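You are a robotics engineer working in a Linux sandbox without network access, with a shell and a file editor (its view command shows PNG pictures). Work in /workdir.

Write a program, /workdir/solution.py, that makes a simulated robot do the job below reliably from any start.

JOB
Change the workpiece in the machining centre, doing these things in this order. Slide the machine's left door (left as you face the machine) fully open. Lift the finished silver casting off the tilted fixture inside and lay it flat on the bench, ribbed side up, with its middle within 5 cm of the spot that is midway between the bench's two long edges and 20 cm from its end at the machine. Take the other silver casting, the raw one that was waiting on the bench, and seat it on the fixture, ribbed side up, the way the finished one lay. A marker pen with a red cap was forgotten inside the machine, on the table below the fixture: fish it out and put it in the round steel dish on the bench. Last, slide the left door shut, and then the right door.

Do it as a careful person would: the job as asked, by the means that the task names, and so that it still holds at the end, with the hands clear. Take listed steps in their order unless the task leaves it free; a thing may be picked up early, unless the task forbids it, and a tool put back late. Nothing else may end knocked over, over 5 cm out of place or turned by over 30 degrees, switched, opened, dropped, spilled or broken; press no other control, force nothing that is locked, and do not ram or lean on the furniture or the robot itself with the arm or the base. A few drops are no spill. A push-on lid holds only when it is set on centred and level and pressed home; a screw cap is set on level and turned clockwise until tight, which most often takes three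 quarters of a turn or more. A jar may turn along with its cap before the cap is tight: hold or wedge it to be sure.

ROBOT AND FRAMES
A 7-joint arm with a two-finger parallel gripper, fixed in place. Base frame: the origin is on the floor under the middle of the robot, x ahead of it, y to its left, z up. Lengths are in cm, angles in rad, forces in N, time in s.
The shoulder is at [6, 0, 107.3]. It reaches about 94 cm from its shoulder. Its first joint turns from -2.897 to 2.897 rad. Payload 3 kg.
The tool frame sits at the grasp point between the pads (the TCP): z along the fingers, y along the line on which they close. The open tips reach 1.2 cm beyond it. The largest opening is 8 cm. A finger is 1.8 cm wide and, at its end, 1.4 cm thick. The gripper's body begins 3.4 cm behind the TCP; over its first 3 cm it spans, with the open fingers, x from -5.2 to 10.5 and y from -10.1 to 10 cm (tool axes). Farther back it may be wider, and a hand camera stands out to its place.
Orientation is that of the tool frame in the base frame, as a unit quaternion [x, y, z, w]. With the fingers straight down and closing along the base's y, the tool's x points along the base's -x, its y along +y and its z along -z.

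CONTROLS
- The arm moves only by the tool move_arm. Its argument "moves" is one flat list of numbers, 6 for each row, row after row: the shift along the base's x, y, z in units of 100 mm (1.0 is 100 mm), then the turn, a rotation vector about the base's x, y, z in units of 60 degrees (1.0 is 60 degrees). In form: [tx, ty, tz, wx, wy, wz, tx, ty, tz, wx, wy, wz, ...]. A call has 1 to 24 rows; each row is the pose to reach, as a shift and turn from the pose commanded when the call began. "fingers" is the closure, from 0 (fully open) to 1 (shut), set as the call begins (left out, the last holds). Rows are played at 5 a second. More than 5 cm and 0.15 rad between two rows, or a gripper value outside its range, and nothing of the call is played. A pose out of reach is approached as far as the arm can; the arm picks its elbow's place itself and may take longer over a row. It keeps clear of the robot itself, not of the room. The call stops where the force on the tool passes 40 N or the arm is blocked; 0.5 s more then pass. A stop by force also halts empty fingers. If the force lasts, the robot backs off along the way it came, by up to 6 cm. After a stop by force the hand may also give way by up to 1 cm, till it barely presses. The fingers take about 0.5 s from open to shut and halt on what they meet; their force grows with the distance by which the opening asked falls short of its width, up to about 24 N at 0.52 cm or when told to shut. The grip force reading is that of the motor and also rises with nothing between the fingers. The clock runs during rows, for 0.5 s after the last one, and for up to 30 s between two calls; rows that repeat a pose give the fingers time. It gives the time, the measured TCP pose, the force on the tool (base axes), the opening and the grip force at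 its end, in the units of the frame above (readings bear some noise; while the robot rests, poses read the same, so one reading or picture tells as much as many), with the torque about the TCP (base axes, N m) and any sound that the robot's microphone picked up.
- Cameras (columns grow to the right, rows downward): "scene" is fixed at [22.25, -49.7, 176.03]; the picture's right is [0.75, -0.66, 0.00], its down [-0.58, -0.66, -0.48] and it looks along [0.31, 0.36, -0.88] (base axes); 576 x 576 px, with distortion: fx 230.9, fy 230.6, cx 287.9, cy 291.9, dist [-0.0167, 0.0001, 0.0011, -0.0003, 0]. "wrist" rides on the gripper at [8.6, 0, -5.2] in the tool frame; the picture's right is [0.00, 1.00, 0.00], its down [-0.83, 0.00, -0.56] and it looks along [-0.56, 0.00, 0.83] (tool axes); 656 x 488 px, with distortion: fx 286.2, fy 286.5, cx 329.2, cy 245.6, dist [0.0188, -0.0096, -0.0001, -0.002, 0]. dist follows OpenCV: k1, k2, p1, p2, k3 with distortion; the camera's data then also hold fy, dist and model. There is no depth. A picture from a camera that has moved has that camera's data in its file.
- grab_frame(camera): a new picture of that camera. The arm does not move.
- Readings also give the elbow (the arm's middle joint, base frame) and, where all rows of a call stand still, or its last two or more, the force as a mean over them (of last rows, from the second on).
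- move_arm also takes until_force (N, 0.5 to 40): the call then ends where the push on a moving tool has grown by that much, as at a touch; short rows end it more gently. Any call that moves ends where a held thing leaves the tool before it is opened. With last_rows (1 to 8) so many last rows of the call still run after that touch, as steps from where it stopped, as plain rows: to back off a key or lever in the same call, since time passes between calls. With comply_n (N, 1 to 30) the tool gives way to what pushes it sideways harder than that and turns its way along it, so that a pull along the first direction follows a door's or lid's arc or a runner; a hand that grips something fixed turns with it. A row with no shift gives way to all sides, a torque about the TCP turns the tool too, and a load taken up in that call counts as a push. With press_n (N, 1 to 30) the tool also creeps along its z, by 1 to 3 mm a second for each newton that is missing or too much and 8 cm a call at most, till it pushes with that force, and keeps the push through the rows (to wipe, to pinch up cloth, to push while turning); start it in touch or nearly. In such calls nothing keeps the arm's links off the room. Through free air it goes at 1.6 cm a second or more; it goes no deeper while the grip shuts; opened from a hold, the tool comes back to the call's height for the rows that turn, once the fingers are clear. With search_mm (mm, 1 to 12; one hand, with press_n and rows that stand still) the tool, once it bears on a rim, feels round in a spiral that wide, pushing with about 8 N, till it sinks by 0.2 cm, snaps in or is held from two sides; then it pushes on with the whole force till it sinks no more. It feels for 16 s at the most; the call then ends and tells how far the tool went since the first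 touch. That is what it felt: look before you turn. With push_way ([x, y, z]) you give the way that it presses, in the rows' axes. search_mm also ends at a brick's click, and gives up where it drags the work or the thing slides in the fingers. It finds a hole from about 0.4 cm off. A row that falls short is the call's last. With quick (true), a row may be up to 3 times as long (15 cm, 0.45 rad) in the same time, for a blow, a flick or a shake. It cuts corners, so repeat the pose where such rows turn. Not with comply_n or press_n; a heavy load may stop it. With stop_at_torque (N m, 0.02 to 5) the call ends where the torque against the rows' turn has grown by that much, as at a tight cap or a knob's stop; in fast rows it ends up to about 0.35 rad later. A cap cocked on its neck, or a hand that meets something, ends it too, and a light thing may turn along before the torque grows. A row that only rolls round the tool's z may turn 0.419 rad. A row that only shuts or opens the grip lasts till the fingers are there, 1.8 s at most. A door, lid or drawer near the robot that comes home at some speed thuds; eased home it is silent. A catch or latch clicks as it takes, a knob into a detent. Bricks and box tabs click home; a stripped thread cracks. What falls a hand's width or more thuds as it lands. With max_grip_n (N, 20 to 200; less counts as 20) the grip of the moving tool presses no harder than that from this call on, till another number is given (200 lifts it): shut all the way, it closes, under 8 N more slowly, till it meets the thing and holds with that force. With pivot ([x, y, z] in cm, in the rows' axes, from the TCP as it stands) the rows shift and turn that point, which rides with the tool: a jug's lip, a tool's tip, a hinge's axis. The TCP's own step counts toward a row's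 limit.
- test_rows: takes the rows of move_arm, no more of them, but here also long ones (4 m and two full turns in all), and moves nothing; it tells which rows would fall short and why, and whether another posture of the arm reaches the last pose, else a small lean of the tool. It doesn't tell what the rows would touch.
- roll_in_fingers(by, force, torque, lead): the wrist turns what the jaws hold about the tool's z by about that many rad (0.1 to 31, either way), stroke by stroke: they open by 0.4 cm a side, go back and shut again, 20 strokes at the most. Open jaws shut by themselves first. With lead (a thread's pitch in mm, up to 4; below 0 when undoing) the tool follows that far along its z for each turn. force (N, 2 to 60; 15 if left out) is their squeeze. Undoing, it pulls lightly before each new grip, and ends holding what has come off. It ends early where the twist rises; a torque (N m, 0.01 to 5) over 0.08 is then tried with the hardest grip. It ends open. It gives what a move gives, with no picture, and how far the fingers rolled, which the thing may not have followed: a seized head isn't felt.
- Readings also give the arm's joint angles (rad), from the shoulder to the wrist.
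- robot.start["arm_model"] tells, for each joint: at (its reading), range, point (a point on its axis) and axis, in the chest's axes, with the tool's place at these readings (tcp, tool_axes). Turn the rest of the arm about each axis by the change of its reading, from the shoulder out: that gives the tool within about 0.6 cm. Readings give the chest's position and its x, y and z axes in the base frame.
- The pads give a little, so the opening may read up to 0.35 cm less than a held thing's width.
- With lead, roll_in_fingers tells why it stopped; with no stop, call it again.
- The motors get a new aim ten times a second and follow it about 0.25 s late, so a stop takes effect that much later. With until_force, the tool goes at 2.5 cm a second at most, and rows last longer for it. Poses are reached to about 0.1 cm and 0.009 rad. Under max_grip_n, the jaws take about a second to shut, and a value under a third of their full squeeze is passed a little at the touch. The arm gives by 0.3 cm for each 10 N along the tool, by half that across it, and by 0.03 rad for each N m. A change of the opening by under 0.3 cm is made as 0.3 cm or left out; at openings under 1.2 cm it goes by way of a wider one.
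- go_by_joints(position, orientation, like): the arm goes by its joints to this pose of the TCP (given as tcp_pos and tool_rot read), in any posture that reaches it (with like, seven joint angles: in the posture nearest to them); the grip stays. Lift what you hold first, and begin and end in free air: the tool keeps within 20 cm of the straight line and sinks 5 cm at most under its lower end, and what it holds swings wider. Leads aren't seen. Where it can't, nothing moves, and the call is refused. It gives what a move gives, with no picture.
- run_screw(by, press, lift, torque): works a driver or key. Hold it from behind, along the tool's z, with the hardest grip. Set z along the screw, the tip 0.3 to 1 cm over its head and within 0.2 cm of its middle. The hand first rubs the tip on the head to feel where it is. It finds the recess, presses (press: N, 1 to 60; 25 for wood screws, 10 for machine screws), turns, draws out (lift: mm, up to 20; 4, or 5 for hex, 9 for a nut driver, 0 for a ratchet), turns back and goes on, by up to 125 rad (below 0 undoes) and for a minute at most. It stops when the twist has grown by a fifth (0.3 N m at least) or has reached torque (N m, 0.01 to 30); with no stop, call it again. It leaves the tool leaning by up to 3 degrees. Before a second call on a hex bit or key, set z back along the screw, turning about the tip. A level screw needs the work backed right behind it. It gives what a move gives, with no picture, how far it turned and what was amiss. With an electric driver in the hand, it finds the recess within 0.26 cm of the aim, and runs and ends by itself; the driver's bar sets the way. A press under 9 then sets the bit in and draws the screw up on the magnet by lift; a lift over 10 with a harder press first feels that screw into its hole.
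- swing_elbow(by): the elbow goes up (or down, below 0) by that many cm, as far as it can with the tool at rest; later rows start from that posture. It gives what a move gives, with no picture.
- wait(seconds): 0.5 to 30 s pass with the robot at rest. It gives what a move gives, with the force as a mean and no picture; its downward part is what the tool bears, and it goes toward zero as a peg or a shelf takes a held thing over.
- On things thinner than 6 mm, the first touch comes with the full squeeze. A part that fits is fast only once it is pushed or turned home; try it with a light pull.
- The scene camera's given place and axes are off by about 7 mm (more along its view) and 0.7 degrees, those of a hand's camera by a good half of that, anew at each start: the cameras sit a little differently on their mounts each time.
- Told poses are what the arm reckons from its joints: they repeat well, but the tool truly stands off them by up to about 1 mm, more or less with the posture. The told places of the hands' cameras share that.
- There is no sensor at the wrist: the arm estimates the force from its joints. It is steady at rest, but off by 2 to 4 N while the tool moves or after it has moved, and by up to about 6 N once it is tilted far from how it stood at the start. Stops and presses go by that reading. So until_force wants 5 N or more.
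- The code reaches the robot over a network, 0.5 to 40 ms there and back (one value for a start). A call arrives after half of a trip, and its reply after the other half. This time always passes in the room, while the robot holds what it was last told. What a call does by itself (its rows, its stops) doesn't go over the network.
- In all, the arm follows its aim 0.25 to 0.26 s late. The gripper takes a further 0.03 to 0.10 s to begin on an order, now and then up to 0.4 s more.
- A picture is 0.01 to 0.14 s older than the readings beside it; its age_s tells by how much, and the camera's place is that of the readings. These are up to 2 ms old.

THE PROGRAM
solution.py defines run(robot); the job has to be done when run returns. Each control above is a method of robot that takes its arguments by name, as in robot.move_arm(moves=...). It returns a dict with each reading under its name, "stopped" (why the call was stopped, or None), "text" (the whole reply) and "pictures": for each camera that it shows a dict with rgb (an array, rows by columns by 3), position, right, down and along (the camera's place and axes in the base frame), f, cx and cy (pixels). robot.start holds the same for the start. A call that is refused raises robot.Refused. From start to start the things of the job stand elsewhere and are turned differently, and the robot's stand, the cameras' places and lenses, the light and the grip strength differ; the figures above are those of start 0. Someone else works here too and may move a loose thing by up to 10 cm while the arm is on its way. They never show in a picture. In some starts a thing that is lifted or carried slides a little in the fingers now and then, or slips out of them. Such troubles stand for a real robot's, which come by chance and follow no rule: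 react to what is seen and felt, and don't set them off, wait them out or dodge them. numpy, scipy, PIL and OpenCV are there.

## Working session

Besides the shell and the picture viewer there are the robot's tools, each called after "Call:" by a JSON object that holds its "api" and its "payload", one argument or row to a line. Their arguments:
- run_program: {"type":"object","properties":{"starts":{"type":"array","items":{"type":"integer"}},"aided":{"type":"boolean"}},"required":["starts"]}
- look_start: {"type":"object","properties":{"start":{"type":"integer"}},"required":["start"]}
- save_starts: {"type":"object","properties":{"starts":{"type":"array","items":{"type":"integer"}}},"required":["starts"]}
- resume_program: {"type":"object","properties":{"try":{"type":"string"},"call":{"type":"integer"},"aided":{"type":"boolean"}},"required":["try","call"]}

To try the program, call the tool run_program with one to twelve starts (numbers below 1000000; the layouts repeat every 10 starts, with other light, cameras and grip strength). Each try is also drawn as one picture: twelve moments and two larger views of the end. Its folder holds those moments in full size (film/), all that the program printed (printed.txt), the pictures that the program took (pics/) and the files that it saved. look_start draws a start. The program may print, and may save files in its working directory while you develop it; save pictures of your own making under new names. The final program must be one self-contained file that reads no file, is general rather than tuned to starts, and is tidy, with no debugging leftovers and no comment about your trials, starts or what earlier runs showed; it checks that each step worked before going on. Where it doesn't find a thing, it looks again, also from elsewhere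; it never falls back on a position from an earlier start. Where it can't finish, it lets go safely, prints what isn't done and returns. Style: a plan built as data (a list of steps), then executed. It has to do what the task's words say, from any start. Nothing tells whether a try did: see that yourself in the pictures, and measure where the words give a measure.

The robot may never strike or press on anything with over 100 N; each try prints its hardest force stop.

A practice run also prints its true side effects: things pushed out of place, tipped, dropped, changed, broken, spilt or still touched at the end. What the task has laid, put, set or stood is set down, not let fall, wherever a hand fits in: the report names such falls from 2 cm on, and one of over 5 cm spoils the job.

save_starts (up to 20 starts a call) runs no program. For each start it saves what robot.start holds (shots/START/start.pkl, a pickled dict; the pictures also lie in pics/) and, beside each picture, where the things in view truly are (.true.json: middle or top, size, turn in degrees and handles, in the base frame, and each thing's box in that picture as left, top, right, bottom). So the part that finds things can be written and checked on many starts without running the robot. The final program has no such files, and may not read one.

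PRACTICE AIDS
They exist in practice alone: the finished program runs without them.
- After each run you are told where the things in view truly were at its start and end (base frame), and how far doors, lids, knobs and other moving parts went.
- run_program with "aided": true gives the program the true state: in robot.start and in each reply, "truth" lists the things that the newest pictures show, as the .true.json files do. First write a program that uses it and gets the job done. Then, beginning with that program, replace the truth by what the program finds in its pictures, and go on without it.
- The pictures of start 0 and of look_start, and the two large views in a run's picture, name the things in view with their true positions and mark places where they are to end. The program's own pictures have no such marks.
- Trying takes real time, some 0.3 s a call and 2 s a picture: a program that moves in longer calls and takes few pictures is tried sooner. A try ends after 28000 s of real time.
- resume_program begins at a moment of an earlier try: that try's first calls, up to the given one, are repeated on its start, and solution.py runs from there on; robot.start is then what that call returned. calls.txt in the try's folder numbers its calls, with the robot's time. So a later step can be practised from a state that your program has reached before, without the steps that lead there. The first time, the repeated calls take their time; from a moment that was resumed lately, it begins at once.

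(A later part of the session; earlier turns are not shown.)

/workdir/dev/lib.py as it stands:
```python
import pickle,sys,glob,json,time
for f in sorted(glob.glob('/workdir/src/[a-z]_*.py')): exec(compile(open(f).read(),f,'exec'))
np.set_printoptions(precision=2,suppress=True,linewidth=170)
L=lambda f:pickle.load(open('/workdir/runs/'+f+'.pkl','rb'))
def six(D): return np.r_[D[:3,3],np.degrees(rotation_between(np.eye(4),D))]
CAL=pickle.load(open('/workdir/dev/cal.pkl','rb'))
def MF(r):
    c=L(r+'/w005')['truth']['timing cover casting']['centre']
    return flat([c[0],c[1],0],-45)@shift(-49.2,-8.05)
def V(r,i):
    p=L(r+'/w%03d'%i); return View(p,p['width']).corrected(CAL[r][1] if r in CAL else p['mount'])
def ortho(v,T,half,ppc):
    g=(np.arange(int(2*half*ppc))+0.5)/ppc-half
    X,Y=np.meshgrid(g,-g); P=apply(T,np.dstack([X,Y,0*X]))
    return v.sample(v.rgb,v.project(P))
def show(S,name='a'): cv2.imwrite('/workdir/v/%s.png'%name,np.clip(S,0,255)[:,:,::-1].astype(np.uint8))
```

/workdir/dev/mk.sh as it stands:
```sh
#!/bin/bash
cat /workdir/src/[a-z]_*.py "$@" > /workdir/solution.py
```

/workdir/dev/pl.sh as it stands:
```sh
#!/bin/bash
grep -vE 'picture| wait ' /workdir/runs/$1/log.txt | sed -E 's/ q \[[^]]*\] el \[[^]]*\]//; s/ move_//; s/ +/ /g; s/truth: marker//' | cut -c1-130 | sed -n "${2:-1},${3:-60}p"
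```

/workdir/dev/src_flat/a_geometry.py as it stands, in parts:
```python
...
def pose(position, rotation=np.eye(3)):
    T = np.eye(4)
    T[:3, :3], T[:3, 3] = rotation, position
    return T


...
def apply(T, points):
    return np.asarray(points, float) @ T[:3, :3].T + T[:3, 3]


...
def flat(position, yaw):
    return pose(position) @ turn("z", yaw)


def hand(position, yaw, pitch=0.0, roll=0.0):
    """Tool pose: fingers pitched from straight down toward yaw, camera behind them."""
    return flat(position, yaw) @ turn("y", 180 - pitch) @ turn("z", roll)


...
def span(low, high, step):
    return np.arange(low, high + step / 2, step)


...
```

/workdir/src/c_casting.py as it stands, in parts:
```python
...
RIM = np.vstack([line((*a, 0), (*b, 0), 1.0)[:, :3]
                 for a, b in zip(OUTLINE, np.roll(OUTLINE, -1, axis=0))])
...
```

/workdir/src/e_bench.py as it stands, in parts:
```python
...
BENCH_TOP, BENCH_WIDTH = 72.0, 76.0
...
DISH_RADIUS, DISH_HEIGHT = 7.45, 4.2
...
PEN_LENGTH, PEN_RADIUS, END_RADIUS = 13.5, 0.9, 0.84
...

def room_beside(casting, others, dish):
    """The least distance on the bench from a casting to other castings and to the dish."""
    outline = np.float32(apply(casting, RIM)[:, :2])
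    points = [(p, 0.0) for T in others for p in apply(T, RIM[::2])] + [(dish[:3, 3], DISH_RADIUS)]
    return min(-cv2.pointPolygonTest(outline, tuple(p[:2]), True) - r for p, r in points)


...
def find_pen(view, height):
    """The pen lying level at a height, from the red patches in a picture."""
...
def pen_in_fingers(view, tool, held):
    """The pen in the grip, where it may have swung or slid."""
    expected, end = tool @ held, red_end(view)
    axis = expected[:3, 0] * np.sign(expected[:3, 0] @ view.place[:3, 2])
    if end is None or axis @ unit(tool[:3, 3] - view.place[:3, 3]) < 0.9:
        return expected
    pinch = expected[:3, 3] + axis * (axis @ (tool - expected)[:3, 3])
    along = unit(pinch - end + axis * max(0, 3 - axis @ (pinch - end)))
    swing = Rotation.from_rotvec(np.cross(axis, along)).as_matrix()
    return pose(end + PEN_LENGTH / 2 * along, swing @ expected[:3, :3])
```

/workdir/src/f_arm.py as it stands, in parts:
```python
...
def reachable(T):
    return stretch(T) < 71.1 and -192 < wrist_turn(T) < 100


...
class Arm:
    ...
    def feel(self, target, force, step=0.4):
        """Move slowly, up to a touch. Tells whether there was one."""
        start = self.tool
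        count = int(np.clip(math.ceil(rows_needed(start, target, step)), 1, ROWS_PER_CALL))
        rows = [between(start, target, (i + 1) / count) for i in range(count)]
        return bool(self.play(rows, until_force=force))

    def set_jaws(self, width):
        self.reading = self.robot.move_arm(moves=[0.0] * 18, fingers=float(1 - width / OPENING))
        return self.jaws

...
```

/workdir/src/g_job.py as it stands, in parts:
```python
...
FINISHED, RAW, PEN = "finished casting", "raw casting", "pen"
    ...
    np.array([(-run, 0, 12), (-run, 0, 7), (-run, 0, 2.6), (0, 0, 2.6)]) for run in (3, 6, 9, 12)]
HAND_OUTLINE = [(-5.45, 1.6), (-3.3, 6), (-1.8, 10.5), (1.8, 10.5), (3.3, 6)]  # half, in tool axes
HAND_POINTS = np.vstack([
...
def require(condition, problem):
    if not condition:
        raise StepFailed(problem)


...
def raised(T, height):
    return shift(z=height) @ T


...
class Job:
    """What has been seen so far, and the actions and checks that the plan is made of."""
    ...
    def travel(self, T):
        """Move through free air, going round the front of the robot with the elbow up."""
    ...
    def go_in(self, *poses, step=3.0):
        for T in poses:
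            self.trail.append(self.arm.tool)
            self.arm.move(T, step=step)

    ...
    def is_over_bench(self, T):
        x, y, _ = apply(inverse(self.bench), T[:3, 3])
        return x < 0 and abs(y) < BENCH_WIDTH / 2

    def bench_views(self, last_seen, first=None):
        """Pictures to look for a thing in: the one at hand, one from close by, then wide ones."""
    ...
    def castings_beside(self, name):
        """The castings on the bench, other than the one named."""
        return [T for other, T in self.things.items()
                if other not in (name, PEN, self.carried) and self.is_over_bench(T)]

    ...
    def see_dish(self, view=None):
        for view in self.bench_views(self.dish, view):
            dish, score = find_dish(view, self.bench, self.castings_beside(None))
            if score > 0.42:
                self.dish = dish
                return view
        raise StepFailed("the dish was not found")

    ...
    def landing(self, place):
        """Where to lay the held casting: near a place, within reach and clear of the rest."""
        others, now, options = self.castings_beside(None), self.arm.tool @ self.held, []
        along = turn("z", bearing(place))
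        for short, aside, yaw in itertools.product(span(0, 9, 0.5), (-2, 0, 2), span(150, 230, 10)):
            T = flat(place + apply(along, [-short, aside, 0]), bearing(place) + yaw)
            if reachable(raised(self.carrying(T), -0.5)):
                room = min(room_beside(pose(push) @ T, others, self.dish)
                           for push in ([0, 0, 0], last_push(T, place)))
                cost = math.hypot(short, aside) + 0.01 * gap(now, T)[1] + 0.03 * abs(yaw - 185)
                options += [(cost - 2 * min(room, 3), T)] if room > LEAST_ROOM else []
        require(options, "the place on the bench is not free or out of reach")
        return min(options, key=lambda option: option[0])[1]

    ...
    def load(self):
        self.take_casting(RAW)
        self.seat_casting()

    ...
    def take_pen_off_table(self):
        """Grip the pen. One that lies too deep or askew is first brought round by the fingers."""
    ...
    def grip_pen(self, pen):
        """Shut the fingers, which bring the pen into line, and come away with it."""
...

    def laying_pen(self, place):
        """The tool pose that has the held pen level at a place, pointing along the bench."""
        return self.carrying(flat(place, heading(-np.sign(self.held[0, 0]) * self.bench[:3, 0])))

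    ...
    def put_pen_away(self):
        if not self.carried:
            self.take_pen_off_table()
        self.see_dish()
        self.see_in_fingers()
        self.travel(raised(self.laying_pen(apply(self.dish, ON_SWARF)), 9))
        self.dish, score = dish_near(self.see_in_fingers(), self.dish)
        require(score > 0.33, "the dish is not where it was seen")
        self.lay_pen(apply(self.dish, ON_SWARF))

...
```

```bash
cd /workdir; python3 - <<'E'
p='src/e_bench.py'; s=open(p).read()
s=s.replace("view.place[:3, 3]) < 0.9:","view.place[:3, 3]) < 0.93:")
s=s.replace('''def room_beside(casting, others, dish):
    """The least distance on the bench from a casting to other castings and to the dish."""
    outline = np.float32(apply(casting, RIM)[:, :2])
    points = [(p, 0.0) for T in others for p in apply(T, RIM[::2])] + [(dish[:3, 3], DISH_RADIUS)]
    return min(-cv2.pointPolygonTest(outline, tuple(p[:2]), True) - r for p, r in points)
''','''def room_beside(outline, castings, dish):
    """The least distance on the bench from an outline to the castings and to the dish."""
    outline = np.float32(outline[:, :2])
    points = [(p, 0.0) for T in castings for p in apply(T, RIM[::2])] + [(dish[:3, 3], DISH_RADIUS)]
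    return min(-cv2.pointPolygonTest(outline, tuple(p[:2]), True) - r for p, r in points)
''')
open(p,'w').write(s)
p='src/g_job.py'; s=open(p).read()
s=s.replace("room_beside(pose(push) @ T, others, self.dish)","room_beside(apply(pose(push) @ T, RIM), others, self.dish)")
s=s.replace('''    def laying_pen(self, place):''','''    def see_pen_on_bench(self):
        for view in self.bench_views(self.things[PEN]):
            pen, score = find_pen(view, BENCH_TOP + PEN_RADIUS)
            if score > 0.9 and self.is_over_bench(pen):
                return pen
        return None

    def take_pen_off_bench(self, pen):
        """Grip the pen from above, at the place along it where the fingers have most room."""
        grips = [pen @ hand([x, 0, 0.75], yaw) for x in span(-3.5, 1, 0.5) for yaw in (0, 180)]
        options = [(room_beside(apply(T, FINGERTIPS), self.castings_beside(PEN), self.dish), T)
                   for T in grips if reachable(T) and reachable(raised(T, 10))]
        room, grip = max(options, key=lambda option: option[0], default=(-np.inf, None))
        require(room > 0, "the fingers cannot get at the pen on the bench")
        self.arm.set_jaws(NARROW_OPENING)
        self.travel(raised(grip, 10))
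        self.go_in(raised(grip, 5))
        self.arm.feel(grip, 10)
        self.grip_pen(pen)

    def take_pen(self):
        """The pen is on the machine's table, unless it has got away over the bench."""
        pen = self.see_pen_on_bench() if PEN in self.things else None
        if pen is None:
            self.take_pen_off_table()
        else:
            self.take_pen_off_bench(pen)

    def laying_pen(self, place):''')
s=s.replace('''        if not self.carried:
            self.take_pen_off_table()
        self.see_dish()''','''        if not self.carried:
            self.take_pen()
        self.see_dish()''')
s=s.replace('''HAND_OUTLINE = [''','''NARROW_OPENING = 3.2
FINGERTIPS = [(x, y * (NARROW_OPENING / 2 + 1.4), 0)
              for x, y in ((-0.9, -1), (0.9, -1), (0.9, 1), (-0.9, 1))]
HAND_OUTLINE = [''')
open(p,'w').write(s)
E
cat dev/res.py; cd dev; python3 res.py 058_start204 5; cat > e23.py <<'E'

_i3=Job.__init__
def _i4(self,robot):
    _i3(self,robot); self.things[PEN]=flat([47.3,41.7,76.5],0)
Job.__init__=_i4
CALL0=165
E
./mk.sh hooks.py r.py e23.py; tail -c 300 r.py
```

```text
# res.py run first [last]: writes dev/r.py to resume at PLAN[first]
import sys,pickle,base64
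run,k=sys.argv[1],int(sys.argv[2]); last=int(sys.argv[3]) if len(sys.argv)>3 else 99
b=open('/workdir/runs/%s/state%d.pkl'%(run,k),'rb').read()
import re
call=[int(l.split()[-1]) for l in open('/workdir/runs/%s/log.txt'%run) if l.startswith('==')]
st=pickle.loads(b)
open('/workdir/dev/r.py','w').write('import base64\nSTATE=_pk.loads(base64.b64decode(%r)); CALL0=%d\nPLAN=PLAN[%d:%d]\n'%(base64.b64encode(b),st['_call'],k,last+1))
print('resume at call',st['_call'])
resume at call 126
0U3n/abmv7nCgzOgPDI/qaPFaG9FU0CRCDGAkdVaP28h/1arVVS/RYdskvv/7z86lEm0omFSQAAAAAAAAAAAAAAAAAAAAAAAAAAAAAAAAAAAAAAAAPA/lHSUYowFdHJhaWyUXZSMBl9tb3VudJRoBGgHSwCFlGgJh5RSlChLAUsGhZRoEYlDMIPapdF3iOI/c9t5VlCI4D+ftnYoMRXRP/9a+DOmKnm/2Blh6p9dXD8Gugg+3ptfP5R0lGKMBV9jYWxslEt+dS4=')); CALL0=126
PLAN=PLAN[5:100]
```

Call:
{"api": "resume_program", "payload": {
  "try": "058_start204",
  "call": 165
}}

```text
start 204: the program ran to its end; ended at 491 s after 66 calls; force stops 0; side effects: none; picture: runs/059_start204/film.png
truly, at the start (base frame, cm): left machine door middle [62.4, 13.1, 145.3], slid to 0.0 (shut 0.0, open 44.8); timing cover casting middle [78.7, -30.8, 125.5], turned -135.0 degrees; robot bench top [36.4, 112.1, 72.0], turned -135.0 degrees; raw timing cover middle [19.1, 77.2, 73.5], turned -135.0 degrees; fixture seat top [79.3, -31.5, 124.3], turned -135.0 degrees; marker pen middle [69.9, -16.8, 92.9], turned 178.0 degrees; chip dish middle [47.4, 41.7, 74.1], turned -135.0 degrees; right machine door middle [-8.3, -57.6, 145.3], slid to 44.8 (shut 0.0, open 44.8)
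truly, at the end (base frame, cm): left machine door middle [62.4, 13.1, 145.3], slid to -0.0 (shut 0.0, open 44.8); timing cover casting middle [59.8, 67.6, 73.5], turned -137.0 degrees; robot bench top [36.4, 112.1, 72.0], turned -135.0 degrees; raw timing cover middle [78.7, -30.8, 125.5], turned -135.0 degrees; fixture seat top [79.3, -31.5, 124.3], turned -135.0 degrees; chip dish middle [47.3, 41.5, 74.1], turned -135.0 degrees; right machine door middle [23.4, -25.9, 145.3], slid to -0.0 (shut 0.0, open 44.8)
truly, parts that move: left machine door slides from 0 (shut) to 448 (open) mm: 0 at the start, 0 to 448 on the way, -0 at the end; right machine door slides from 0 (shut) to 448 (open) mm: 448 at the start, -0 to 448 on the way, -0 at the end; front fixture clamp turns from 0 (shut) to 72 (open) degrees: 72 at the start, 72 to 72 on the way, 72 at the end; front piston rod slides from 0 (shut) to 13 (open) mm: 13.3 at the start, 13.3 to 13.3 on the way, 13.3 at the end; right fixture clamp turns from 0 (shut) to 72 (open) degrees: 72 at the start, 72 to 72 on the way, 72 at the end; tilting fixture turns from 0 (shut) to 35 (open) degrees: 35 at the start, 35 to 35 on the way, 35 at the end; left fixture clamp turns from 0 (shut) to 72 (open) degrees: 72 at the start, 72 to 72 on the way, 72 at the end; right piston rod slides from 0 (shut) to 13 (open) mm: 13.3 at the start, 13.3 to 13.3 on the way, 13.3 at the end
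The job is done.
```

```bash
cd /workdir; dev/pl.sh 059_start204 1 36; cd dev; cat > t45.py <<'E'
exec(open('lib.py').read())
fs=sorted(glob.glob('/workdir/runs/059_start204/w*.pkl'))[:4]
a=[pickle.load(open(f,'rb'))['rgb'] for f in fs]+[pickle.load(open(f,'rb'))['rgb'] for f in sorted(glob.glob('/workdir/runs/059_start204/w*.pkl'))[4:6]]
show(cv2.resize(np.vstack([np.hstack(a[:3]),np.hstack(a[3:])]),None,fx=0.7,fy=0.7,interpolation=cv2.INTER_AREA))
E
python3 t45.py
```

```text
== put the pen in the dish | call 165
 #1 t=358.6 [40.45, 34.79, 104.48] F [1.0, 0.5, -0.7] w 3.08 0.1 
 > find_pen T[45.45 53.72 72.9 ] yaw 163.0 tilt 0.0 | 1.25
 #4 t=360.9 [40.45, 34.79, 104.47] F [1.0, 0.5, -0.8] w 3.08 0.0 
 #5 t=365.6 [41.72, 48.64, 112.03] F [-0.2, 0.2, -0.2] w 3.08 0.1 
 #6 t=368.7 [48.83, 52.69, 83.64] F [-0.2, -0.5, -2.3] w 3.08 0.1 
 #7 t=370.4 [48.78, 52.68, 78.57] F [-0.5, 0.9, -0.7] w 3.08 0.1 
 #8 t=373.9 [48.78, 52.79, 74.23] F [-0.1, 2.8, 0.0] w 3.28 0.0 row 13: the force on the tool changed b 
 #9 t=375.3 [48.75, 52.65, 74.23] F [0.6, 0.4, -0.8] w 1.52 37.9 
 #10 t=377.4 [48.84, 52.7, 83.62] F [0.1, -0.5, -2.3] w 1.52 38.9 
 #11 t=381.9 [41.79, 48.57, 112.0] F [-0.6, 0.7, -1.4] w 1.52 38.2 
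 #12 go_by t=383.5 [41.83, 48.54, 112.0] F [0.5, 0.3, -2.1] w 1.52 37.7 
 #13 t=385.6 [40.48, 34.75, 104.4] F [0.2, -0.1, -1.1] w 1.52 37.8 
 > find_dish T[47.17 41.45 72. ] yaw -45.0 tilt 0.0 | 0.68
 > pen_in_fingers T[ 42.96 37.3 103.31] yaw 45.3 tilt 4.2
 #18 t=391.9 [44.7, 43.93, 86.93] F [0.6, 0.7, -0.9] w 1.52 37.9 
 > pen_in_fingers T[47.16 41.47 85.6 ] yaw -44.8 tilt 0.4
 > dish_near T[47.38 41.52 72. ] yaw -45.0 tilt 0.0 | 0.48
 #21 t=395.1 [44.93, 43.91, 79.92] F [0.2, 0.6, -1.0] w 1.52 37.8 
 #22 t=396.6 [44.93, 44.02, 77.94] F [0.9, 1.5, -1.4] w 1.52 38.0 
 #23 t=397.9 [44.93, 44.02, 77.94] F [0.8, 1.4, -1.3] w 2.72 0.1 
 #24 t=400.7 [44.71, 43.83, 86.89] F [0.7, 0.9, -2.0] w 2.72 0.1 
 #25 t=404.6 [40.55, 34.72, 104.45] F [0.0, 0.4, -1.0] w 2.72 0.0 
 > find_dish T[47.17 41.45 72. ] yaw -45.0 tilt 0.0 | 0.67
 > find_pen T[47.49 41.83 76.2 ] yaw -47.0 tilt 0.0 | 1.20
== shut the left door | call 192
 #28 t=408.4 [41.62, 48.57, 111.97] F [1.5, 0.5, -1.0] w 2.72 0.2 
 #29 t=411.9 [62.34, 35.74, 143.96] F [-0.8, 0.6, -0.5] w 2.72 0.1 
 > find_door 44.95 | 0.61
 #32 t=414.3 [62.29, 35.73, 143.98] F [-0.1, 1.3, 0.5] w 5.52 0.1 
 #33 t=416.2 [69.23, 34.96, 144.59] F [0.8, 0.1, 0.2] w 5.52 0.0 
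 #34 t=418.3 [70.76, 34.74, 138.74] F [-0.1, 1.6, -1.0] w 5.52 0.0 
 #35 t=420.2 [74.21, 34.3, 136.47] F [0.5, -0.3, 0.4] w 5.52 0.0 
 #36 t=421.5 [74.11, 34.37, 136.48] F [0.1, 1.0, -0.7] w 2.92 0.0 
 #37 t=425.7 [63.53, 24.7, 136.38] F [0.4, 14.1, -2.0] w 3.12 6.3 
 #38 t=429.8 [53.24, 13.77, 136.5] F [2.4, 13.1, -0.3] w 3.08 5.9 
```

View /workdir/v/a.png

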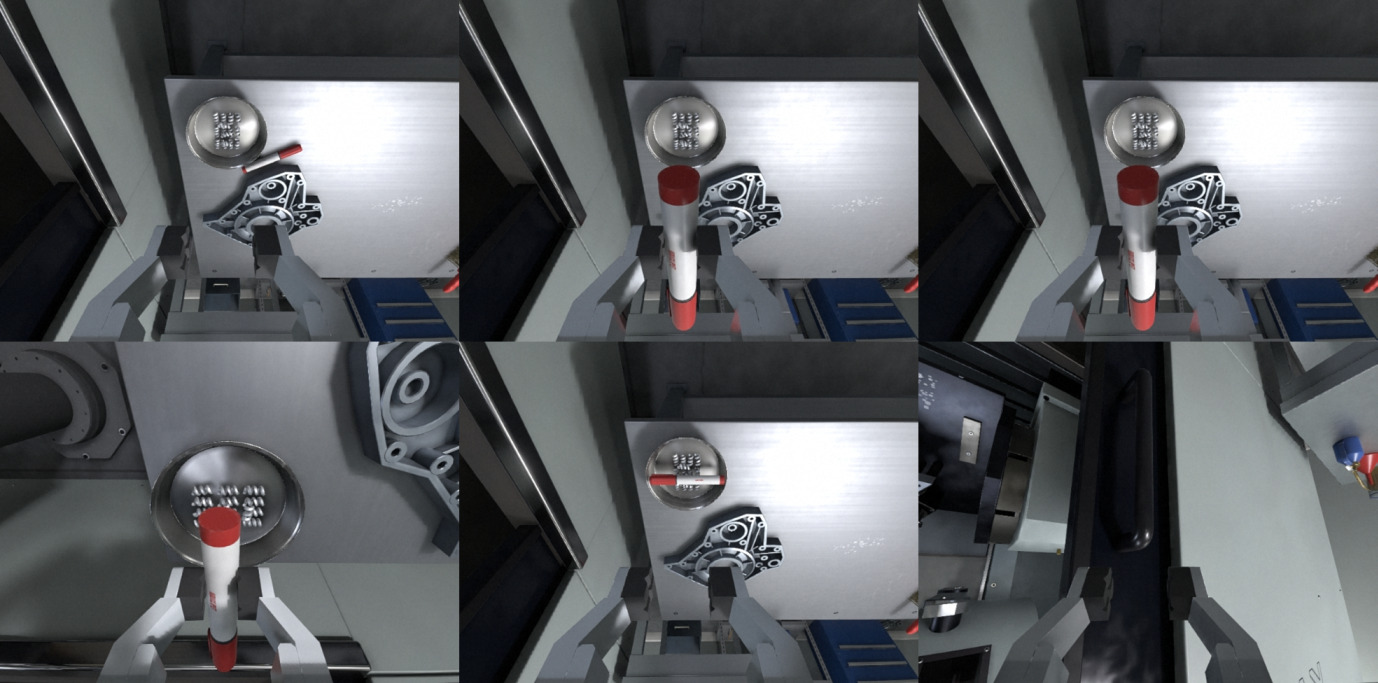

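```bash
cd /workdir/dev; ./mk.sh hooks.py
```

```text
(no output)
```

Call:
{"api": "run_program", "payload": {
  "starts": [310,311,312,313,314,315,316,317,318,319,320,329]
}}

```text
start 310: the program ran to its end; ended at 661 s after 364 calls; force stops 0; side effects: marker was dropped, not set down; marker pen was let fall 37 cm into its place; picture: runs/060_start310/film.png
truly, at the start (base frame, cm): left machine door middle [62.4, 6.1, 145.3], slid to 0.0 (shut 0.0, open 44.8); timing cover casting middle [78.7, -37.8, 125.5], turned -135.0 degrees; raw timing cover middle [19.1, 70.1, 73.5], turned -135.0 degrees; fixture seat top [79.3, -38.6, 124.3], turned -135.0 degrees; marker pen middle [57.6, -32.3, 92.9], turned 45.0 degrees; chip dish middle [47.4, 34.7, 74.1], turned -135.0 degrees; right machine door middle [-8.3, -64.7, 145.3], slid to 44.8 (shut 0.0, open 44.8); front fixture clamp middle [61.2, -30.6, 117.7], turned to 72.0 degrees (shut 0.0, open 72.0)
truly, at the end (base frame, cm): left machine door middle [94.1, 37.7, 145.3], slid to 44.8 (shut 0.0, open 44.8); timing cover casting middle [60.7, 60.4, 73.5], turned -112.0 degrees; raw timing cover middle [78.7, -37.9, 125.5], turned -135.0 degrees; fixture seat top [79.3, -38.6, 124.3], turned -135.0 degrees; marker pen middle [45.5, -13.3, 56.0], turned 77.0 degrees; chip dish middle [47.4, 34.7, 74.1], turned -135.0 degrees; right machine door middle [-8.3, -64.7, 145.3], slid to 44.8 (shut 0.0, open 44.8)
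truly, parts that move: left machine door slides from 0 (shut) to 448 (open) mm: 0 at the start, 0 to 448 on the way, 448 at the end; right machine door slides from 0 (shut) to 448 (open) mm: 448 at the start, 448 to 448 on the way, 448 at the end; front fixture clamp turns from 0 (shut) to 72 (open) degrees: 72 at the start, 72 to 72 on the way, 72 at the end; front piston rod slides from 0 (shut) to 13 (open) mm: 13.3 at the start, 13.3 to 13.3 on the way, 13.3 at the end; right fixture clamp turns from 0 (shut) to 72 (open) degrees: 72 at the start, 72 to 72 on the way, 72 at the end; tilting fixture turns from 0 (shut) to 35 (open) degrees: 35 at the start, 35 to 35 on the way, 35 at the end; left fixture clamp turns from 0 (shut) to 72 (open) degrees: 72 at the start, 72 to 72 on the way, 72 at the end; right piston rod slides from 0 (shut) to 13 (open) mm: 13.3 at the start, 13.3 to 13.3 on the way, 13.3 at the end
Trouble with 'put the pen in the dish': stopped in row 8: the held thing left the tool; the commanded pose is now the measured one
Trouble with 'put the pen in the dish': the pen was not found
Trouble with 'put the pen in the dish': the pen was not found
Trouble with 'put the pen in the dish': the pen was not found
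Trouble with 'put the pen in the dish': the pen was not found
Trouble with 'put the pen in the dish': the pen was not found
Trouble with 'put the pen in the dish': the pen was not found
Trouble with 'put the pen in the dish': the pen was not found
Not done: put the pen in the dish; shut the left door; shut the right door.

start 311: the program ran to its end; ended at 445 s after 209 calls; force stops 0; side effects: none; picture: runs/060_start311/film.png
truly, at the start (base frame, cm): left machine door middle [62.4, 6.1, 145.3], slid to 0.0 (shut 0.0, open 44.8); timing cover casting middle [78.7, -37.8, 125.5], turned -135.0 degrees; robot bench top [36.4, 105.0, 72.0], turned -135.0 degrees; raw timing cover middle [26.0, 75.9, 73.5], turned -49.0 degrees; fixture seat top [79.3, -38.6, 124.3], turned -135.0 degrees; marker pen middle [55.6, -36.8, 92.9], turned -2.0 degrees; chip dish middle [47.4, 34.7, 74.1], turned -135.0 degrees; right machine door middle [-8.3, -64.7, 145.3], slid to 44.8 (shut 0.0, open 44.8)
truly, at the end (base frame, cm): left machine door middle [94.1, 37.7, 145.3], slid to 44.8 (shut 0.0, open 44.8); timing cover casting middle [60.4, 60.5, 73.5], turned -122.0 degrees; raw timing cover middle [78.8, -37.8, 125.5], turned -135.0 degrees; fixture seat top [79.3, -38.6, 124.3], turned -135.0 degrees; marker pen middle [56.0, -45.3, 92.9], turned -1.0 degrees; chip dish middle [47.4, 34.7, 74.1], turned -135.0 degrees; right machine door middle [-8.3, -64.7, 145.3], slid to 44.8 (shut 0.0, open 44.8)
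truly, parts that move: left machine door slides from 0 (shut) to 448 (open) mm: 0 at the start, 0 to 448 on the way, 448 at the end; right machine door slides from 0 (shut) to 448 (open) mm: 448 at the start, 448 to 448 on the way, 448 at the end; front fixture clamp turns from 0 (shut) to 72 (open) degrees: 72 at the start, 72 to 72 on the way, 72 at the end; front piston rod slides from 0 (shut) to 13 (open) mm: 13.3 at the start, 13.3 to 13.3 on the way, 13.3 at the end; right fixture clamp turns from 0 (shut) to 72 (open) degrees: 72 at the start, 72 to 72 on the way, 72 at the end; tilting fixture turns from 0 (shut) to 35 (open) degrees: 35 at the start, 35 to 35 on the way, 35 at the end; left fixture clamp turns from 0 (shut) to 72 (open) degrees: 72 at the start, 72 to 72 on the way, 72 at the end; right piston rod slides from 0 (shut) to 13 (open) mm: 13.3 at the start, 13.3 to 13.3 on the way, 13.3 at the end
Trouble with 'put the pen in the dish': the fingers missed the pen
Trouble with 'put the pen in the dish': the hand has no room at the pen
Trouble with 'put the pen in the dish': the hand has no room at the pen
Trouble with 'put the pen in the dish': the hand has no room at the pen
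Trouble with 'put the pen in the dish': the hand has no room at the pen
Trouble with 'put the pen in the dish': the hand has no room at the pen
Trouble with 'put the pen in the dish': the hand has no room at the pen
Trouble with 'put the pen in the dish': the hand has no room at the pen
Not done: put the pen in the dish; shut the left door; shut the right door.

start 312: the program ran to its end; ended at 456 s after 213 calls; force stops 0; side effects: none; picture: runs/060_start312/film.png
truly, at the start (base frame, cm): left machine door middle [62.4, 13.1, 145.3], slid to 0.0 (shut 0.0, open 44.8); timing cover casting middle [78.7, -30.8, 125.5], turned -135.0 degrees; raw timing cover middle [24.2, 80.7, 73.5], turned 39.0 degrees; fixture seat top [79.3, -31.5, 124.3], turned -135.0 degrees; marker pen middle [61.9, -24.0, 92.9], turned -86.0 degrees; chip dish middle [47.4, 41.7, 74.1], turned -135.0 degrees; right machine door middle [-8.3, -57.6, 145.3], slid to 44.8 (shut 0.0, open 44.8); front fixture clamp middle [61.2, -23.5, 117.7], turned to 72.0 degrees (shut 0.0, open 72.0)
truly, at the end (base frame, cm): left machine door middle [62.4, 13.1, 145.3], slid to -0.0 (shut 0.0, open 44.8); timing cover casting middle [59.9, 67.7, 73.5], turned -137.0 degrees; raw timing cover middle [78.7, -30.8, 125.5], turned -135.0 degrees; fixture seat top [79.3, -31.5, 124.3], turned -135.0 degrees; chip dish middle [47.4, 41.7, 74.1], turned -134.0 degrees; right machine door middle [23.4, -25.9, 145.3], slid to -0.0 (shut 0.0, open 44.8)
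truly, parts that move: left machine door slides from 0 (shut) to 448 (open) mm: 0 at the start, 0 to 448 on the way, -0 at the end; right machine door slides from 0 (shut) to 448 (open) mm: 448 at the start, -0 to 448 on the way, -0 at the end; front fixture clamp turns from 0 (shut) to 72 (open) degrees: 72 at the start, 72 to 72 on the way, 72 at the end; front piston rod slides from 0 (shut) to 13 (open) mm: 13.3 at the start, 13.3 to 13.3 on the way, 13.3 at the end; right fixture clamp turns from 0 (shut) to 72 (open) degrees: 72 at the start, 72 to 72 on the way, 72 at the end; tilting fixture turns from 0 (shut) to 35 (open) degrees: 35 at the start, 35 to 35 on the way, 35 at the end; left fixture clamp turns from 0 (shut) to 72 (open) degrees: 72 at the start, 72 to 72 on the way, 72 at the end; right piston rod slides from 0 (shut) to 13 (open) mm: 13.3 at the start, 13.3 to 13.3 on the way, 13.3 at the end
The job is done.

start 313: the program ran to its end; ended at 457 s after 213 calls; force stops 0; side effects: none; picture: runs/060_start313/film.png
truly, at the start (base frame, cm): left machine door middle [62.4, 13.1, 145.3], slid to 0.0 (shut 0.0, open 44.8); timing cover casting middle [78.7, -30.8, 125.5], turned -135.0 degrees; robot bench top [36.4, 112.1, 72.0], turned -135.0 degrees; raw timing cover middle [21.9, 80.5, 73.5], turned 52.0 degrees; fixture seat top [79.3, -31.5, 124.3], turned -135.0 degrees; marker pen middle [59.4, -22.8, 92.9], turned 93.0 degrees; chip dish middle [47.4, 41.7, 74.1], turned -135.0 degrees; right machine door middle [-8.3, -57.6, 145.3], slid to 44.8 (shut 0.0, open 44.8)
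truly, at the end (base frame, cm): left machine door middle [62.4, 13.1, 145.3], slid to -0.0 (shut 0.0, open 44.8); timing cover casting middle [60.1, 67.6, 73.5], turned -136.0 degrees; raw timing cover middle [78.7, -30.8, 125.5], turned -135.0 degrees; fixture seat top [79.3, -31.5, 124.3], turned -135.0 degrees; chip dish middle [47.4, 41.7, 74.1], turned -135.0 degrees; right machine door middle [23.4, -25.9, 145.3], slid to -0.0 (shut 0.0, open 44.8)
truly, parts that move: left machine door slides from 0 (shut) to 448 (open) mm: 0 at the start, 0 to 448 on the way, -0 at the end; right machine door slides from 0 (shut) to 448 (open) mm: 448 at the start, -0 to 448 on the way, -0 at the end; front fixture clamp turns from 0 (shut) to 72 (open) degrees: 72 at the start, 72 to 72 on the way, 72 at the end; front piston rod slides from 0 (shut) to 13 (open) mm: 13.3 at the start, 13.3 to 13.3 on the way, 13.3 at the end; right fixture clamp turns from 0 (shut) to 72 (open) degrees: 72 at the start, 72 to 72 on the way, 72 at the end; tilting fixture turns from 0 (shut) to 35 (open) degrees: 35 at the start, 35 to 35 on the way, 35 at the end; left fixture clamp turns from 0 (shut) to 72 (open) degrees: 72 at the start, 72 to 72 on the way, 72 at the end; right piston rod slides from 0 (shut) to 13 (open) mm: 13.3 at the start, 13.3 to 13.3 on the way, 13.3 at the end
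The job is done.

start 314: the program ran to its end; ended at 441 s after 207 calls; force stops 0; side effects: none; picture: runs/060_start314/film.png
truly, at the start (base frame, cm): left machine door middle [62.4, 13.1, 145.3], slid to 0.0 (shut 0.0, open 44.8); timing cover casting middle [78.7, -30.8, 125.5], turned -135.0 degrees; robot bench top [36.4, 112.1, 72.0], turned -135.0 degrees; raw timing cover middle [19.1, 77.2, 73.5], turned -135.0 degrees; fixture seat top [79.3, -31.5, 124.3], turned -135.0 degrees; marker pen middle [69.9, -16.8, 92.9], turned 178.0 degrees; chip dish middle [47.4, 41.7, 74.1], turned -135.0 degrees; right machine door middle [-8.3, -57.6, 145.3], slid to 44.8 (shut 0.0, open 44.8)
truly, at the end (base frame, cm): left machine door middle [62.4, 13.1, 145.3], slid to -0.0 (shut 0.0, open 44.8); timing cover casting middle [59.9, 67.5, 73.5], turned -151.0 degrees; raw timing cover middle [78.7, -30.8, 125.5], turned -135.0 degrees; fixture seat top [79.3, -31.5, 124.3], turned -135.0 degrees; chip dish middle [47.4, 41.7, 74.1], turned -135.0 degrees; right machine door middle [23.4, -25.9, 145.3], slid to -0.0 (shut 0.0, open 44.8)
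truly, parts that move: left machine door slides from 0 (shut) to 448 (open) mm: 0 at the start, 0 to 448 on the way, -0 at the end; right machine door slides from 0 (shut) to 448 (open) mm: 448 at the start, -0 to 448 on the way, -0 at the end; front fixture clamp turns from 0 (shut) to 72 (open) degrees: 72 at the start, 72 to 72 on the way, 72 at the end; front piston rod slides from 0 (shut) to 13 (open) mm: 13.3 at the start, 13.3 to 13.3 on the way, 13.3 at the end; right fixture clamp turns from 0 (shut) to 72 (open) degrees: 72 at the start, 72 to 72 on the way, 72 at the end; tilting fixture turns from 0 (shut) to 35 (open) degrees: 35 at the start, 35 to 35 on the way, 35 at the end; left fixture clamp turns from 0 (shut) to 72 (open) degrees: 72 at the start, 72 to 72 on the way, 72 at the end; right piston rod slides from 0 (shut) to 13 (open) mm: 13.3 at the start, 13.3 to 13.3 on the way, 13.3 at the end
The job is done.

start 315: the program ran to its end; ended at 469 s after 227 calls; force stops 0; side effects: none; picture: runs/060_start315/film.png
truly, at the start (base frame, cm): left machine door middle [62.4, 13.1, 145.3], slid to 0.0 (shut 0.0, open 44.8); timing cover casting middle [78.7, -30.8, 125.5], turned -135.0 degrees; robot bench top [36.4, 112.1, 72.0], turned -135.0 degrees; raw timing cover middle [19.1, 77.2, 73.5], turned -135.0 degrees; fixture seat top [79.3, -31.5, 124.3], turned -135.0 degrees; marker pen middle [62.6, -21.0, 92.9], turned -114.0 degrees; chip dish middle [47.4, 41.7, 74.1], turned -135.0 degrees; right machine door middle [-8.3, -57.6, 145.3], slid to 44.8 (shut 0.0, open 44.8); front fixture clamp middle [61.1, -23.5, 117.7], turned to 72.0 degrees (shut 0.0, open 72.0)
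truly, at the end (base frame, cm): left machine door middle [62.4, 13.1, 145.3], slid to -0.0 (shut 0.0, open 44.8); timing cover casting middle [60.1, 66.7, 73.5], turned -149.0 degrees; robot bench top [36.4, 112.1, 72.0], turned -135.0 degrees; raw timing cover middle [78.7, -30.8, 125.5], turned -135.0 degrees; fixture seat top [79.3, -31.5, 124.3], turned -135.0 degrees; chip dish middle [47.4, 41.7, 74.1], turned -135.0 degrees; right machine door middle [23.4, -25.9, 145.3], slid to -0.0 (shut 0.0, open 44.8)
truly, parts that move: left machine door slides from 0 (shut) to 448 (open) mm: 0 at the start, 0 to 448 on the way, -0 at the end; right machine door slides from 0 (shut) to 448 (open) mm: 448 at the start, -0 to 448 on the way, -0 at the end; front fixture clamp turns from 0 (shut) to 72 (open) degrees: 72 at the start, 72 to 72 on the way, 72 at the end; front piston rod slides from 0 (shut) to 13 (open) mm: 13.3 at the start, 13.3 to 13.3 on the way, 13.3 at the end; right fixture clamp turns from 0 (shut) to 72 (open) degrees: 72 at the start, 72 to 72 on the way, 72 at the end; tilting fixture turns from 0 (shut) to 35 (open) degrees: 35 at the start, 35 to 35 on the way, 35 at the end; left fixture clamp turns from 0 (shut) to 72 (open) degrees: 72 at the start, 72 to 72 on the way, 72 at the end; right piston rod slides from 0 (shut) to 13 (open) mm: 13.3 at the start, 13.3 to 13.3 on the way, 13.3 at the end
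The job is done.

start 316: the program ran to its end; ended at 511 s after 240 calls; force stops 0; side effects: none; picture: runs/060_start316/film.png
truly, at the start (base frame, cm): left machine door middle [62.4, 13.1, 145.3], slid to 0.0 (shut 0.0, open 44.8); timing cover casting middle [78.7, -30.8, 125.5], turned -135.0 degrees; robot bench top [36.4, 112.1, 72.0], turned -135.0 degrees; raw timing cover middle [25.7, 82.0, 73.5], turned -39.0 degrees; fixture seat top [79.3, -31.5, 124.3], turned -135.0 degrees; marker pen middle [67.3, -18.0, 92.9], turned -2.0 degrees; chip dish middle [47.4, 41.7, 74.1], turned -135.0 degrees; right machine door middle [-8.3, -57.6, 145.3], slid to 44.8 (shut 0.0, open 44.8)
truly, at the end (base frame, cm): left machine door middle [62.4, 13.1, 145.3], slid to -0.0 (shut 0.0, open 44.8); timing cover casting middle [59.4, 67.9, 73.5], turned -126.0 degrees; robot bench top [36.4, 112.1, 72.0], turned -135.0 degrees; raw timing cover middle [78.8, -30.8, 125.5], turned -135.0 degrees; fixture seat top [79.3, -31.5, 124.3], turned -135.0 degrees; chip dish middle [47.4, 41.7, 74.1], turned -135.0 degrees; right machine door middle [23.4, -25.9, 145.3], slid to -0.0 (shut 0.0, open 44.8)
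truly, parts that move: left machine door slides from 0 (shut) to 448 (open) mm: 0 at the start, 0 to 448 on the way, -0 at the end; right machine door slides from 0 (shut) to 448 (open) mm: 448 at the start, -0 to 448 on the way, -0 at the end; front fixture clamp turns from 0 (shut) to 72 (open) degrees: 72 at the start, 72 to 72 on the way, 72 at the end; front piston rod slides from 0 (shut) to 13 (open) mm: 13.3 at the start, 13.3 to 13.3 on the way, 13.3 at the end; right fixture clamp turns from 0 (shut) to 72 (open) degrees: 72 at the start, 72 to 72 on the way, 72 at the end; tilting fixture turns from 0 (shut) to 35 (open) degrees: 35 at the start, 35 to 35 on the way, 35 at the end; left fixture clamp turns from 0 (shut) to 72 (open) degrees: 72 at the start, 72 to 72 on the way, 72 at the end; right piston rod slides from 0 (shut) to 13 (open) mm: 13.3 at the start, 13.3 to 13.3 on the way, 13.3 at the end
Trouble with 'put the pen in the dish': the fingers missed the pen
The job is done.

start 317: the program ran to its end; ended at 420 s after 198 calls; force stops 0; side effects: none; picture: runs/060_start317/film.png
truly, at the start (base frame, cm): left machine door middle [62.4, 6.0, 145.3], slid to 0.0 (shut 0.0, open 44.8); timing cover casting middle [78.7, -37.9, 125.5], turned -135.0 degrees; robot bench top [36.4, 105.0, 72.0], turned -135.0 degrees; raw timing cover middle [19.1, 70.1, 73.5], turned -135.0 degrees; fixture seat top [79.3, -38.6, 124.3], turned -135.0 degrees; marker pen middle [62.6, -30.5, 92.9], turned -87.0 degrees; chip dish middle [47.4, 34.6, 74.1], turned -135.0 degrees; right machine door middle [-8.3, -64.7, 145.3], slid to 44.8 (shut 0.0, open 44.8)
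truly, at the end (base frame, cm): left machine door middle [62.4, 6.0, 145.3], slid to -0.0 (shut 0.0, open 44.8); timing cover casting middle [60.3, 60.4, 73.5], turned -122.0 degrees; raw timing cover middle [78.7, -37.9, 125.5], turned -135.0 degrees; fixture seat top [79.3, -38.6, 124.3], turned -135.0 degrees; chip dish middle [47.4, 34.6, 74.1], turned -135.0 degrees; right machine door middle [23.4, -33.0, 145.3], slid to -0.0 (shut 0.0, open 44.8)
truly, parts that move: left machine door slides from 0 (shut) to 448 (open) mm: 0 at the start, 0 to 448 on the way, -0 at the end; right machine door slides from 0 (shut) to 448 (open) mm: 448 at the start, -0 to 448 on the way, -0 at the end; front fixture clamp turns from 0 (shut) to 72 (open) degrees: 72 at the start, 72 to 72 on the way, 72 at the end; front piston rod slides from 0 (shut) to 13 (open) mm: 13.3 at the start, 13.3 to 13.3 on the way, 13.3 at the end; right fixture clamp turns from 0 (shut) to 72 (open) degrees: 72 at the start, 72 to 72 on the way, 72 at the end; tilting fixture turns from 0 (shut) to 35 (open) degrees: 35 at the start, 35 to 35 on the way, 35 at the end; left fixture clamp turns from 0 (shut) to 72 (open) degrees: 72 at the start, 72 to 72 on the way, 72 at the end; right piston rod slides from 0 (shut) to 13 (open) mm: 13.3 at the start, 13.3 to 13.3 on the way, 13.3 at the end
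The job is done.

start 318: the program ran to its end; ended at 429 s after 201 calls; force stops 0; side effects: none; picture: runs/060_start318/film.png
truly, at the start (base frame, cm): left machine door middle [62.4, 6.0, 145.3], slid to 0.0 (shut 0.0, open 44.8); timing cover casting middle [78.7, -37.9, 125.5], turned -135.0 degrees; robot bench top [36.4, 105.0, 72.0], turned -135.0 degrees; raw timing cover middle [19.1, 70.1, 73.5], turned -135.0 degrees; fixture seat top [79.3, -38.6, 124.3], turned -135.0 degrees; marker pen middle [69.2, -24.8, 92.9], turned 127.0 degrees; chip dish middle [47.4, 34.6, 74.1], turned -135.0 degrees; right machine door middle [-8.3, -64.7, 145.3], slid to 44.8 (shut 0.0, open 44.8)
truly, at the end (base frame, cm): left machine door middle [62.4, 6.0, 145.3], slid to -0.0 (shut 0.0, open 44.8); timing cover casting middle [60.4, 60.4, 73.5], turned -122.0 degrees; robot bench top [36.4, 105.0, 72.0], turned -135.0 degrees; raw timing cover middle [78.7, -37.9, 125.5], turned -135.0 degrees; fixture seat top [79.3, -38.6, 124.3], turned -135.0 degrees; chip dish middle [47.4, 34.6, 74.1], turned -135.0 degrees; right machine door middle [23.4, -33.0, 145.3], slid to -0.0 (shut 0.0, open 44.8)
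truly, parts that move: left machine door slides from 0 (shut) to 448 (open) mm: 0 at the start, 0 to 448 on the way, -0 at the end; right machine door slides from 0 (shut) to 448 (open) mm: 448 at the start, -0 to 448 on the way, -0 at the end; front fixture clamp turns from 0 (shut) to 72 (open) degrees: 72 at the start, 72 to 72 on the way, 72 at the end; front piston rod slides from 0 (shut) to 13 (open) mm: 13.3 at the start, 13.3 to 13.3 on the way, 13.3 at the end; right fixture clamp turns from 0 (shut) to 72 (open) degrees: 72 at the start, 72 to 72 on the way, 72 at the end; tilting fixture turns from 0 (shut) to 35 (open) degrees: 35 at the start, 35 to 35 on the way, 35 at the end; left fixture clamp turns from 0 (shut) to 72 (open) degrees: 72 at the start, 72 to 72 on the way, 72 at the end; right piston rod slides from 0 (shut) to 13 (open) mm: 13.3 at the start, 13.3 to 13.3 on the way, 13.3 at the end
The job is done.

start 319: the program ran to its end; ended at 457 s after 220 calls; force stops 0; side effects: none; picture: runs/060_start319/film.png
truly, at the start (base frame, cm): left machine door middle [62.4, 6.1, 145.3], slid to 0.0 (shut 0.0, open 44.8); timing cover casting middle [78.7, -37.8, 125.5], turned -135.0 degrees; robot bench top [36.4, 105.0, 72.0], turned -135.0 degrees; raw timing cover middle [19.1, 70.1, 73.5], turned -135.0 degrees; fixture seat top [79.3, -38.6, 124.3], turned -135.0 degrees; marker pen middle [50.9, -37.9, 92.9], turned -127.0 degrees; chip dish middle [47.4, 34.7, 74.1], turned -135.0 degrees; right machine door middle [-8.3, -64.7, 145.3], slid to 44.8 (shut 0.0, open 44.8)
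truly, at the end (base frame, cm): left machine door middle [62.4, 6.1, 145.3], slid to -0.0 (shut 0.0, open 44.8); timing cover casting middle [60.7, 60.9, 73.5], turned -106.0 degrees; raw timing cover middle [78.7, -37.9, 125.5], turned -135.0 degrees; fixture seat top [79.3, -38.6, 124.3], turned -135.0 degrees; marker pen middle [47.3, 34.8, 76.4], turned -45.0 degrees; chip dish middle [47.4, 34.7, 74.1], turned -135.0 degrees; right machine door middle [23.4, -33.0, 145.3], slid to -0.0 (shut 0.0, open 44.8)
truly, parts that move: left machine door slides from 0 (shut) to 448 (open) mm: 0 at the start, 0 to 448 on the way, -0 at the end; right machine door slides from 0 (shut) to 448 (open) mm: 448 at the start, -0 to 448 on the way, -0 at the end; front fixture clamp turns from 0 (shut) to 72 (open) degrees: 72 at the start, 72 to 72 on the way, 72 at the end; front piston rod slides from 0 (shut) to 13 (open) mm: 13.3 at the start, 13.3 to 13.3 on the way, 13.3 at the end; right fixture clamp turns from 0 (shut) to 72 (open) degrees: 72 at the start, 72 to 72 on the way, 72 at the end; tilting fixture turns from 0 (shut) to 35 (open) degrees: 35 at the start, 35 to 35 on the way, 35 at the end; left fixture clamp turns from 0 (shut) to 72 (open) degrees: 72 at the start, 72 to 72 on the way, 72 at the end; right piston rod slides from 0 (shut) to 13 (open) mm: 13.3 at the start, 13.3 to 13.3 on the way, 13.3 at the end
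The job is done.

start 320: the program ran to its end; ended at 480 s after 237 calls; force stops 0; side effects: none; picture: runs/060_start320/film.png
truly, at the start (base frame, cm): left machine door middle [62.4, 6.0, 145.3], slid to 0.0 (shut 0.0, open 44.8); timing cover casting middle [78.7, -37.9, 125.5], turned -135.0 degrees; robot bench top [36.4, 105.0, 72.0], turned -135.0 degrees; raw timing cover middle [19.1, 70.1, 73.5], turned -135.0 degrees; fixture seat top [79.3, -38.6, 124.3], turned -135.0 degrees; marker pen middle [57.6, -32.3, 92.9], turned 45.0 degrees; chip dish middle [47.4, 34.6, 74.1], turned -135.0 degrees; right machine door middle [-8.3, -64.7, 145.3], slid to 44.8 (shut 0.0, open 44.8)
truly, at the end (base frame, cm): left machine door middle [62.4, 6.0, 145.3], slid to -0.0 (shut 0.0, open 44.8); timing cover casting middle [60.4, 60.6, 73.5], turned -112.0 degrees; robot bench top [36.4, 105.0, 72.0], turned -135.0 degrees; raw timing cover middle [78.7, -37.9, 125.5], turned -135.0 degrees; fixture seat top [79.3, -38.6, 124.3], turned -135.0 degrees; chip dish middle [47.4, 34.6, 74.1], turned -135.0 degrees; right machine door middle [23.4, -33.0, 145.3], slid to -0.0 (shut 0.0, open 44.8)
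truly, parts that move: left machine door slides from 0 (shut) to 448 (open) mm: 0 at the start, 0 to 448 on the way, -0 at the end; right machine door slides from 0 (shut) to 448 (open) mm: 448 at the start, -0 to 448 on the way, -0 at the end; front fixture clamp turns from 0 (shut) to 72 (open) degrees: 72 at the start, 72 to 72 on the way, 72 at the end; front piston rod slides from 0 (shut) to 13 (open) mm: 13.3 at the start, 13.3 to 13.3 on the way, 13.3 at the end; right fixture clamp turns from 0 (shut) to 72 (open) degrees: 72 at the start, 72 to 72 on the way, 72 at the end; tilting fixture turns from 0 (shut) to 35 (open) degrees: 35 at the start, 35 to 35 on the way, 35 at the end; left fixture clamp turns from 0 (shut) to 72 (open) degrees: 72 at the start, 72 to 72 on the way, 72 at the end; right piston rod slides from 0 (shut) to 13 (open) mm: 13.3 at the start, 13.3 to 13.3 on the way, 13.3 at the end
The job is done.

start 329: the program ran to its end; ended at 513 s after 259 calls; force stops 0; side effects: none; picture: runs/060_start329/film.png
truly, at the start (base frame, cm): left machine door middle [62.4, 6.0, 145.3], slid to 0.0 (shut 0.0, open 44.8); timing cover casting middle [78.7, -37.9, 125.5], turned -135.0 degrees; robot bench top [36.4, 105.0, 72.0], turned -135.0 degrees; raw timing cover middle [19.1, 70.1, 73.5], turned -135.0 degrees; fixture seat top [79.3, -38.6, 124.3], turned -135.0 degrees; marker pen middle [50.9, -37.9, 92.9], turned -127.0 degrees; chip dish middle [47.4, 34.6, 74.1], turned -135.0 degrees; right machine door middle [-8.3, -64.7, 145.3], slid to 44.8 (shut 0.0, open 44.8)
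truly, at the end (base frame, cm): left machine door middle [62.4, 6.0, 145.3], slid to -0.0 (shut 0.0, open 44.8); timing cover casting middle [60.8, 60.7, 73.5], turned -122.0 degrees; raw timing cover middle [78.7, -37.9, 125.5], turned -135.0 degrees; fixture seat top [79.3, -38.6, 124.3], turned -135.0 degrees; marker pen middle [46.9, 34.4, 76.0], turned -47.0 degrees; chip dish middle [47.4, 34.6, 74.1], turned -135.0 degrees; right machine door middle [23.4, -33.0, 145.3], slid to -0.0 (shut 0.0, open 44.8)
truly, parts that move: left machine door slides from 0 (shut) to 448 (open) mm: 0 at the start, 0 to 448 on the way, -0 at the end; right machine door slides from 0 (shut) to 448 (open) mm: 448 at the start, -0 to 448 on the way, -0 at the end; front fixture clamp turns from 0 (shut) to 72 (open) degrees: 72 at the start, 72 to 72 on the way, 72 at the end; front piston rod slides from 0 (shut) to 13 (open) mm: 13.3 at the start, 13.3 to 13.3 on the way, 13.3 at the end; right fixture clamp turns from 0 (shut) to 72 (open) degrees: 72 at the start, 72 to 72 on the way, 72 at the end; tilting fixture turns from 0 (shut) to 35 (open) degrees: 35 at the start, 35 to 35 on the way, 35 at the end; left fixture clamp turns from 0 (shut) to 72 (open) degrees: 72 at the start, 72 to 72 on the way, 72 at the end; right piston rod slides from 0 (shut) to 13 (open) mm: 13.3 at the start, 13.3 to 13.3 on the way, 13.3 at the end
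The job is done.
```

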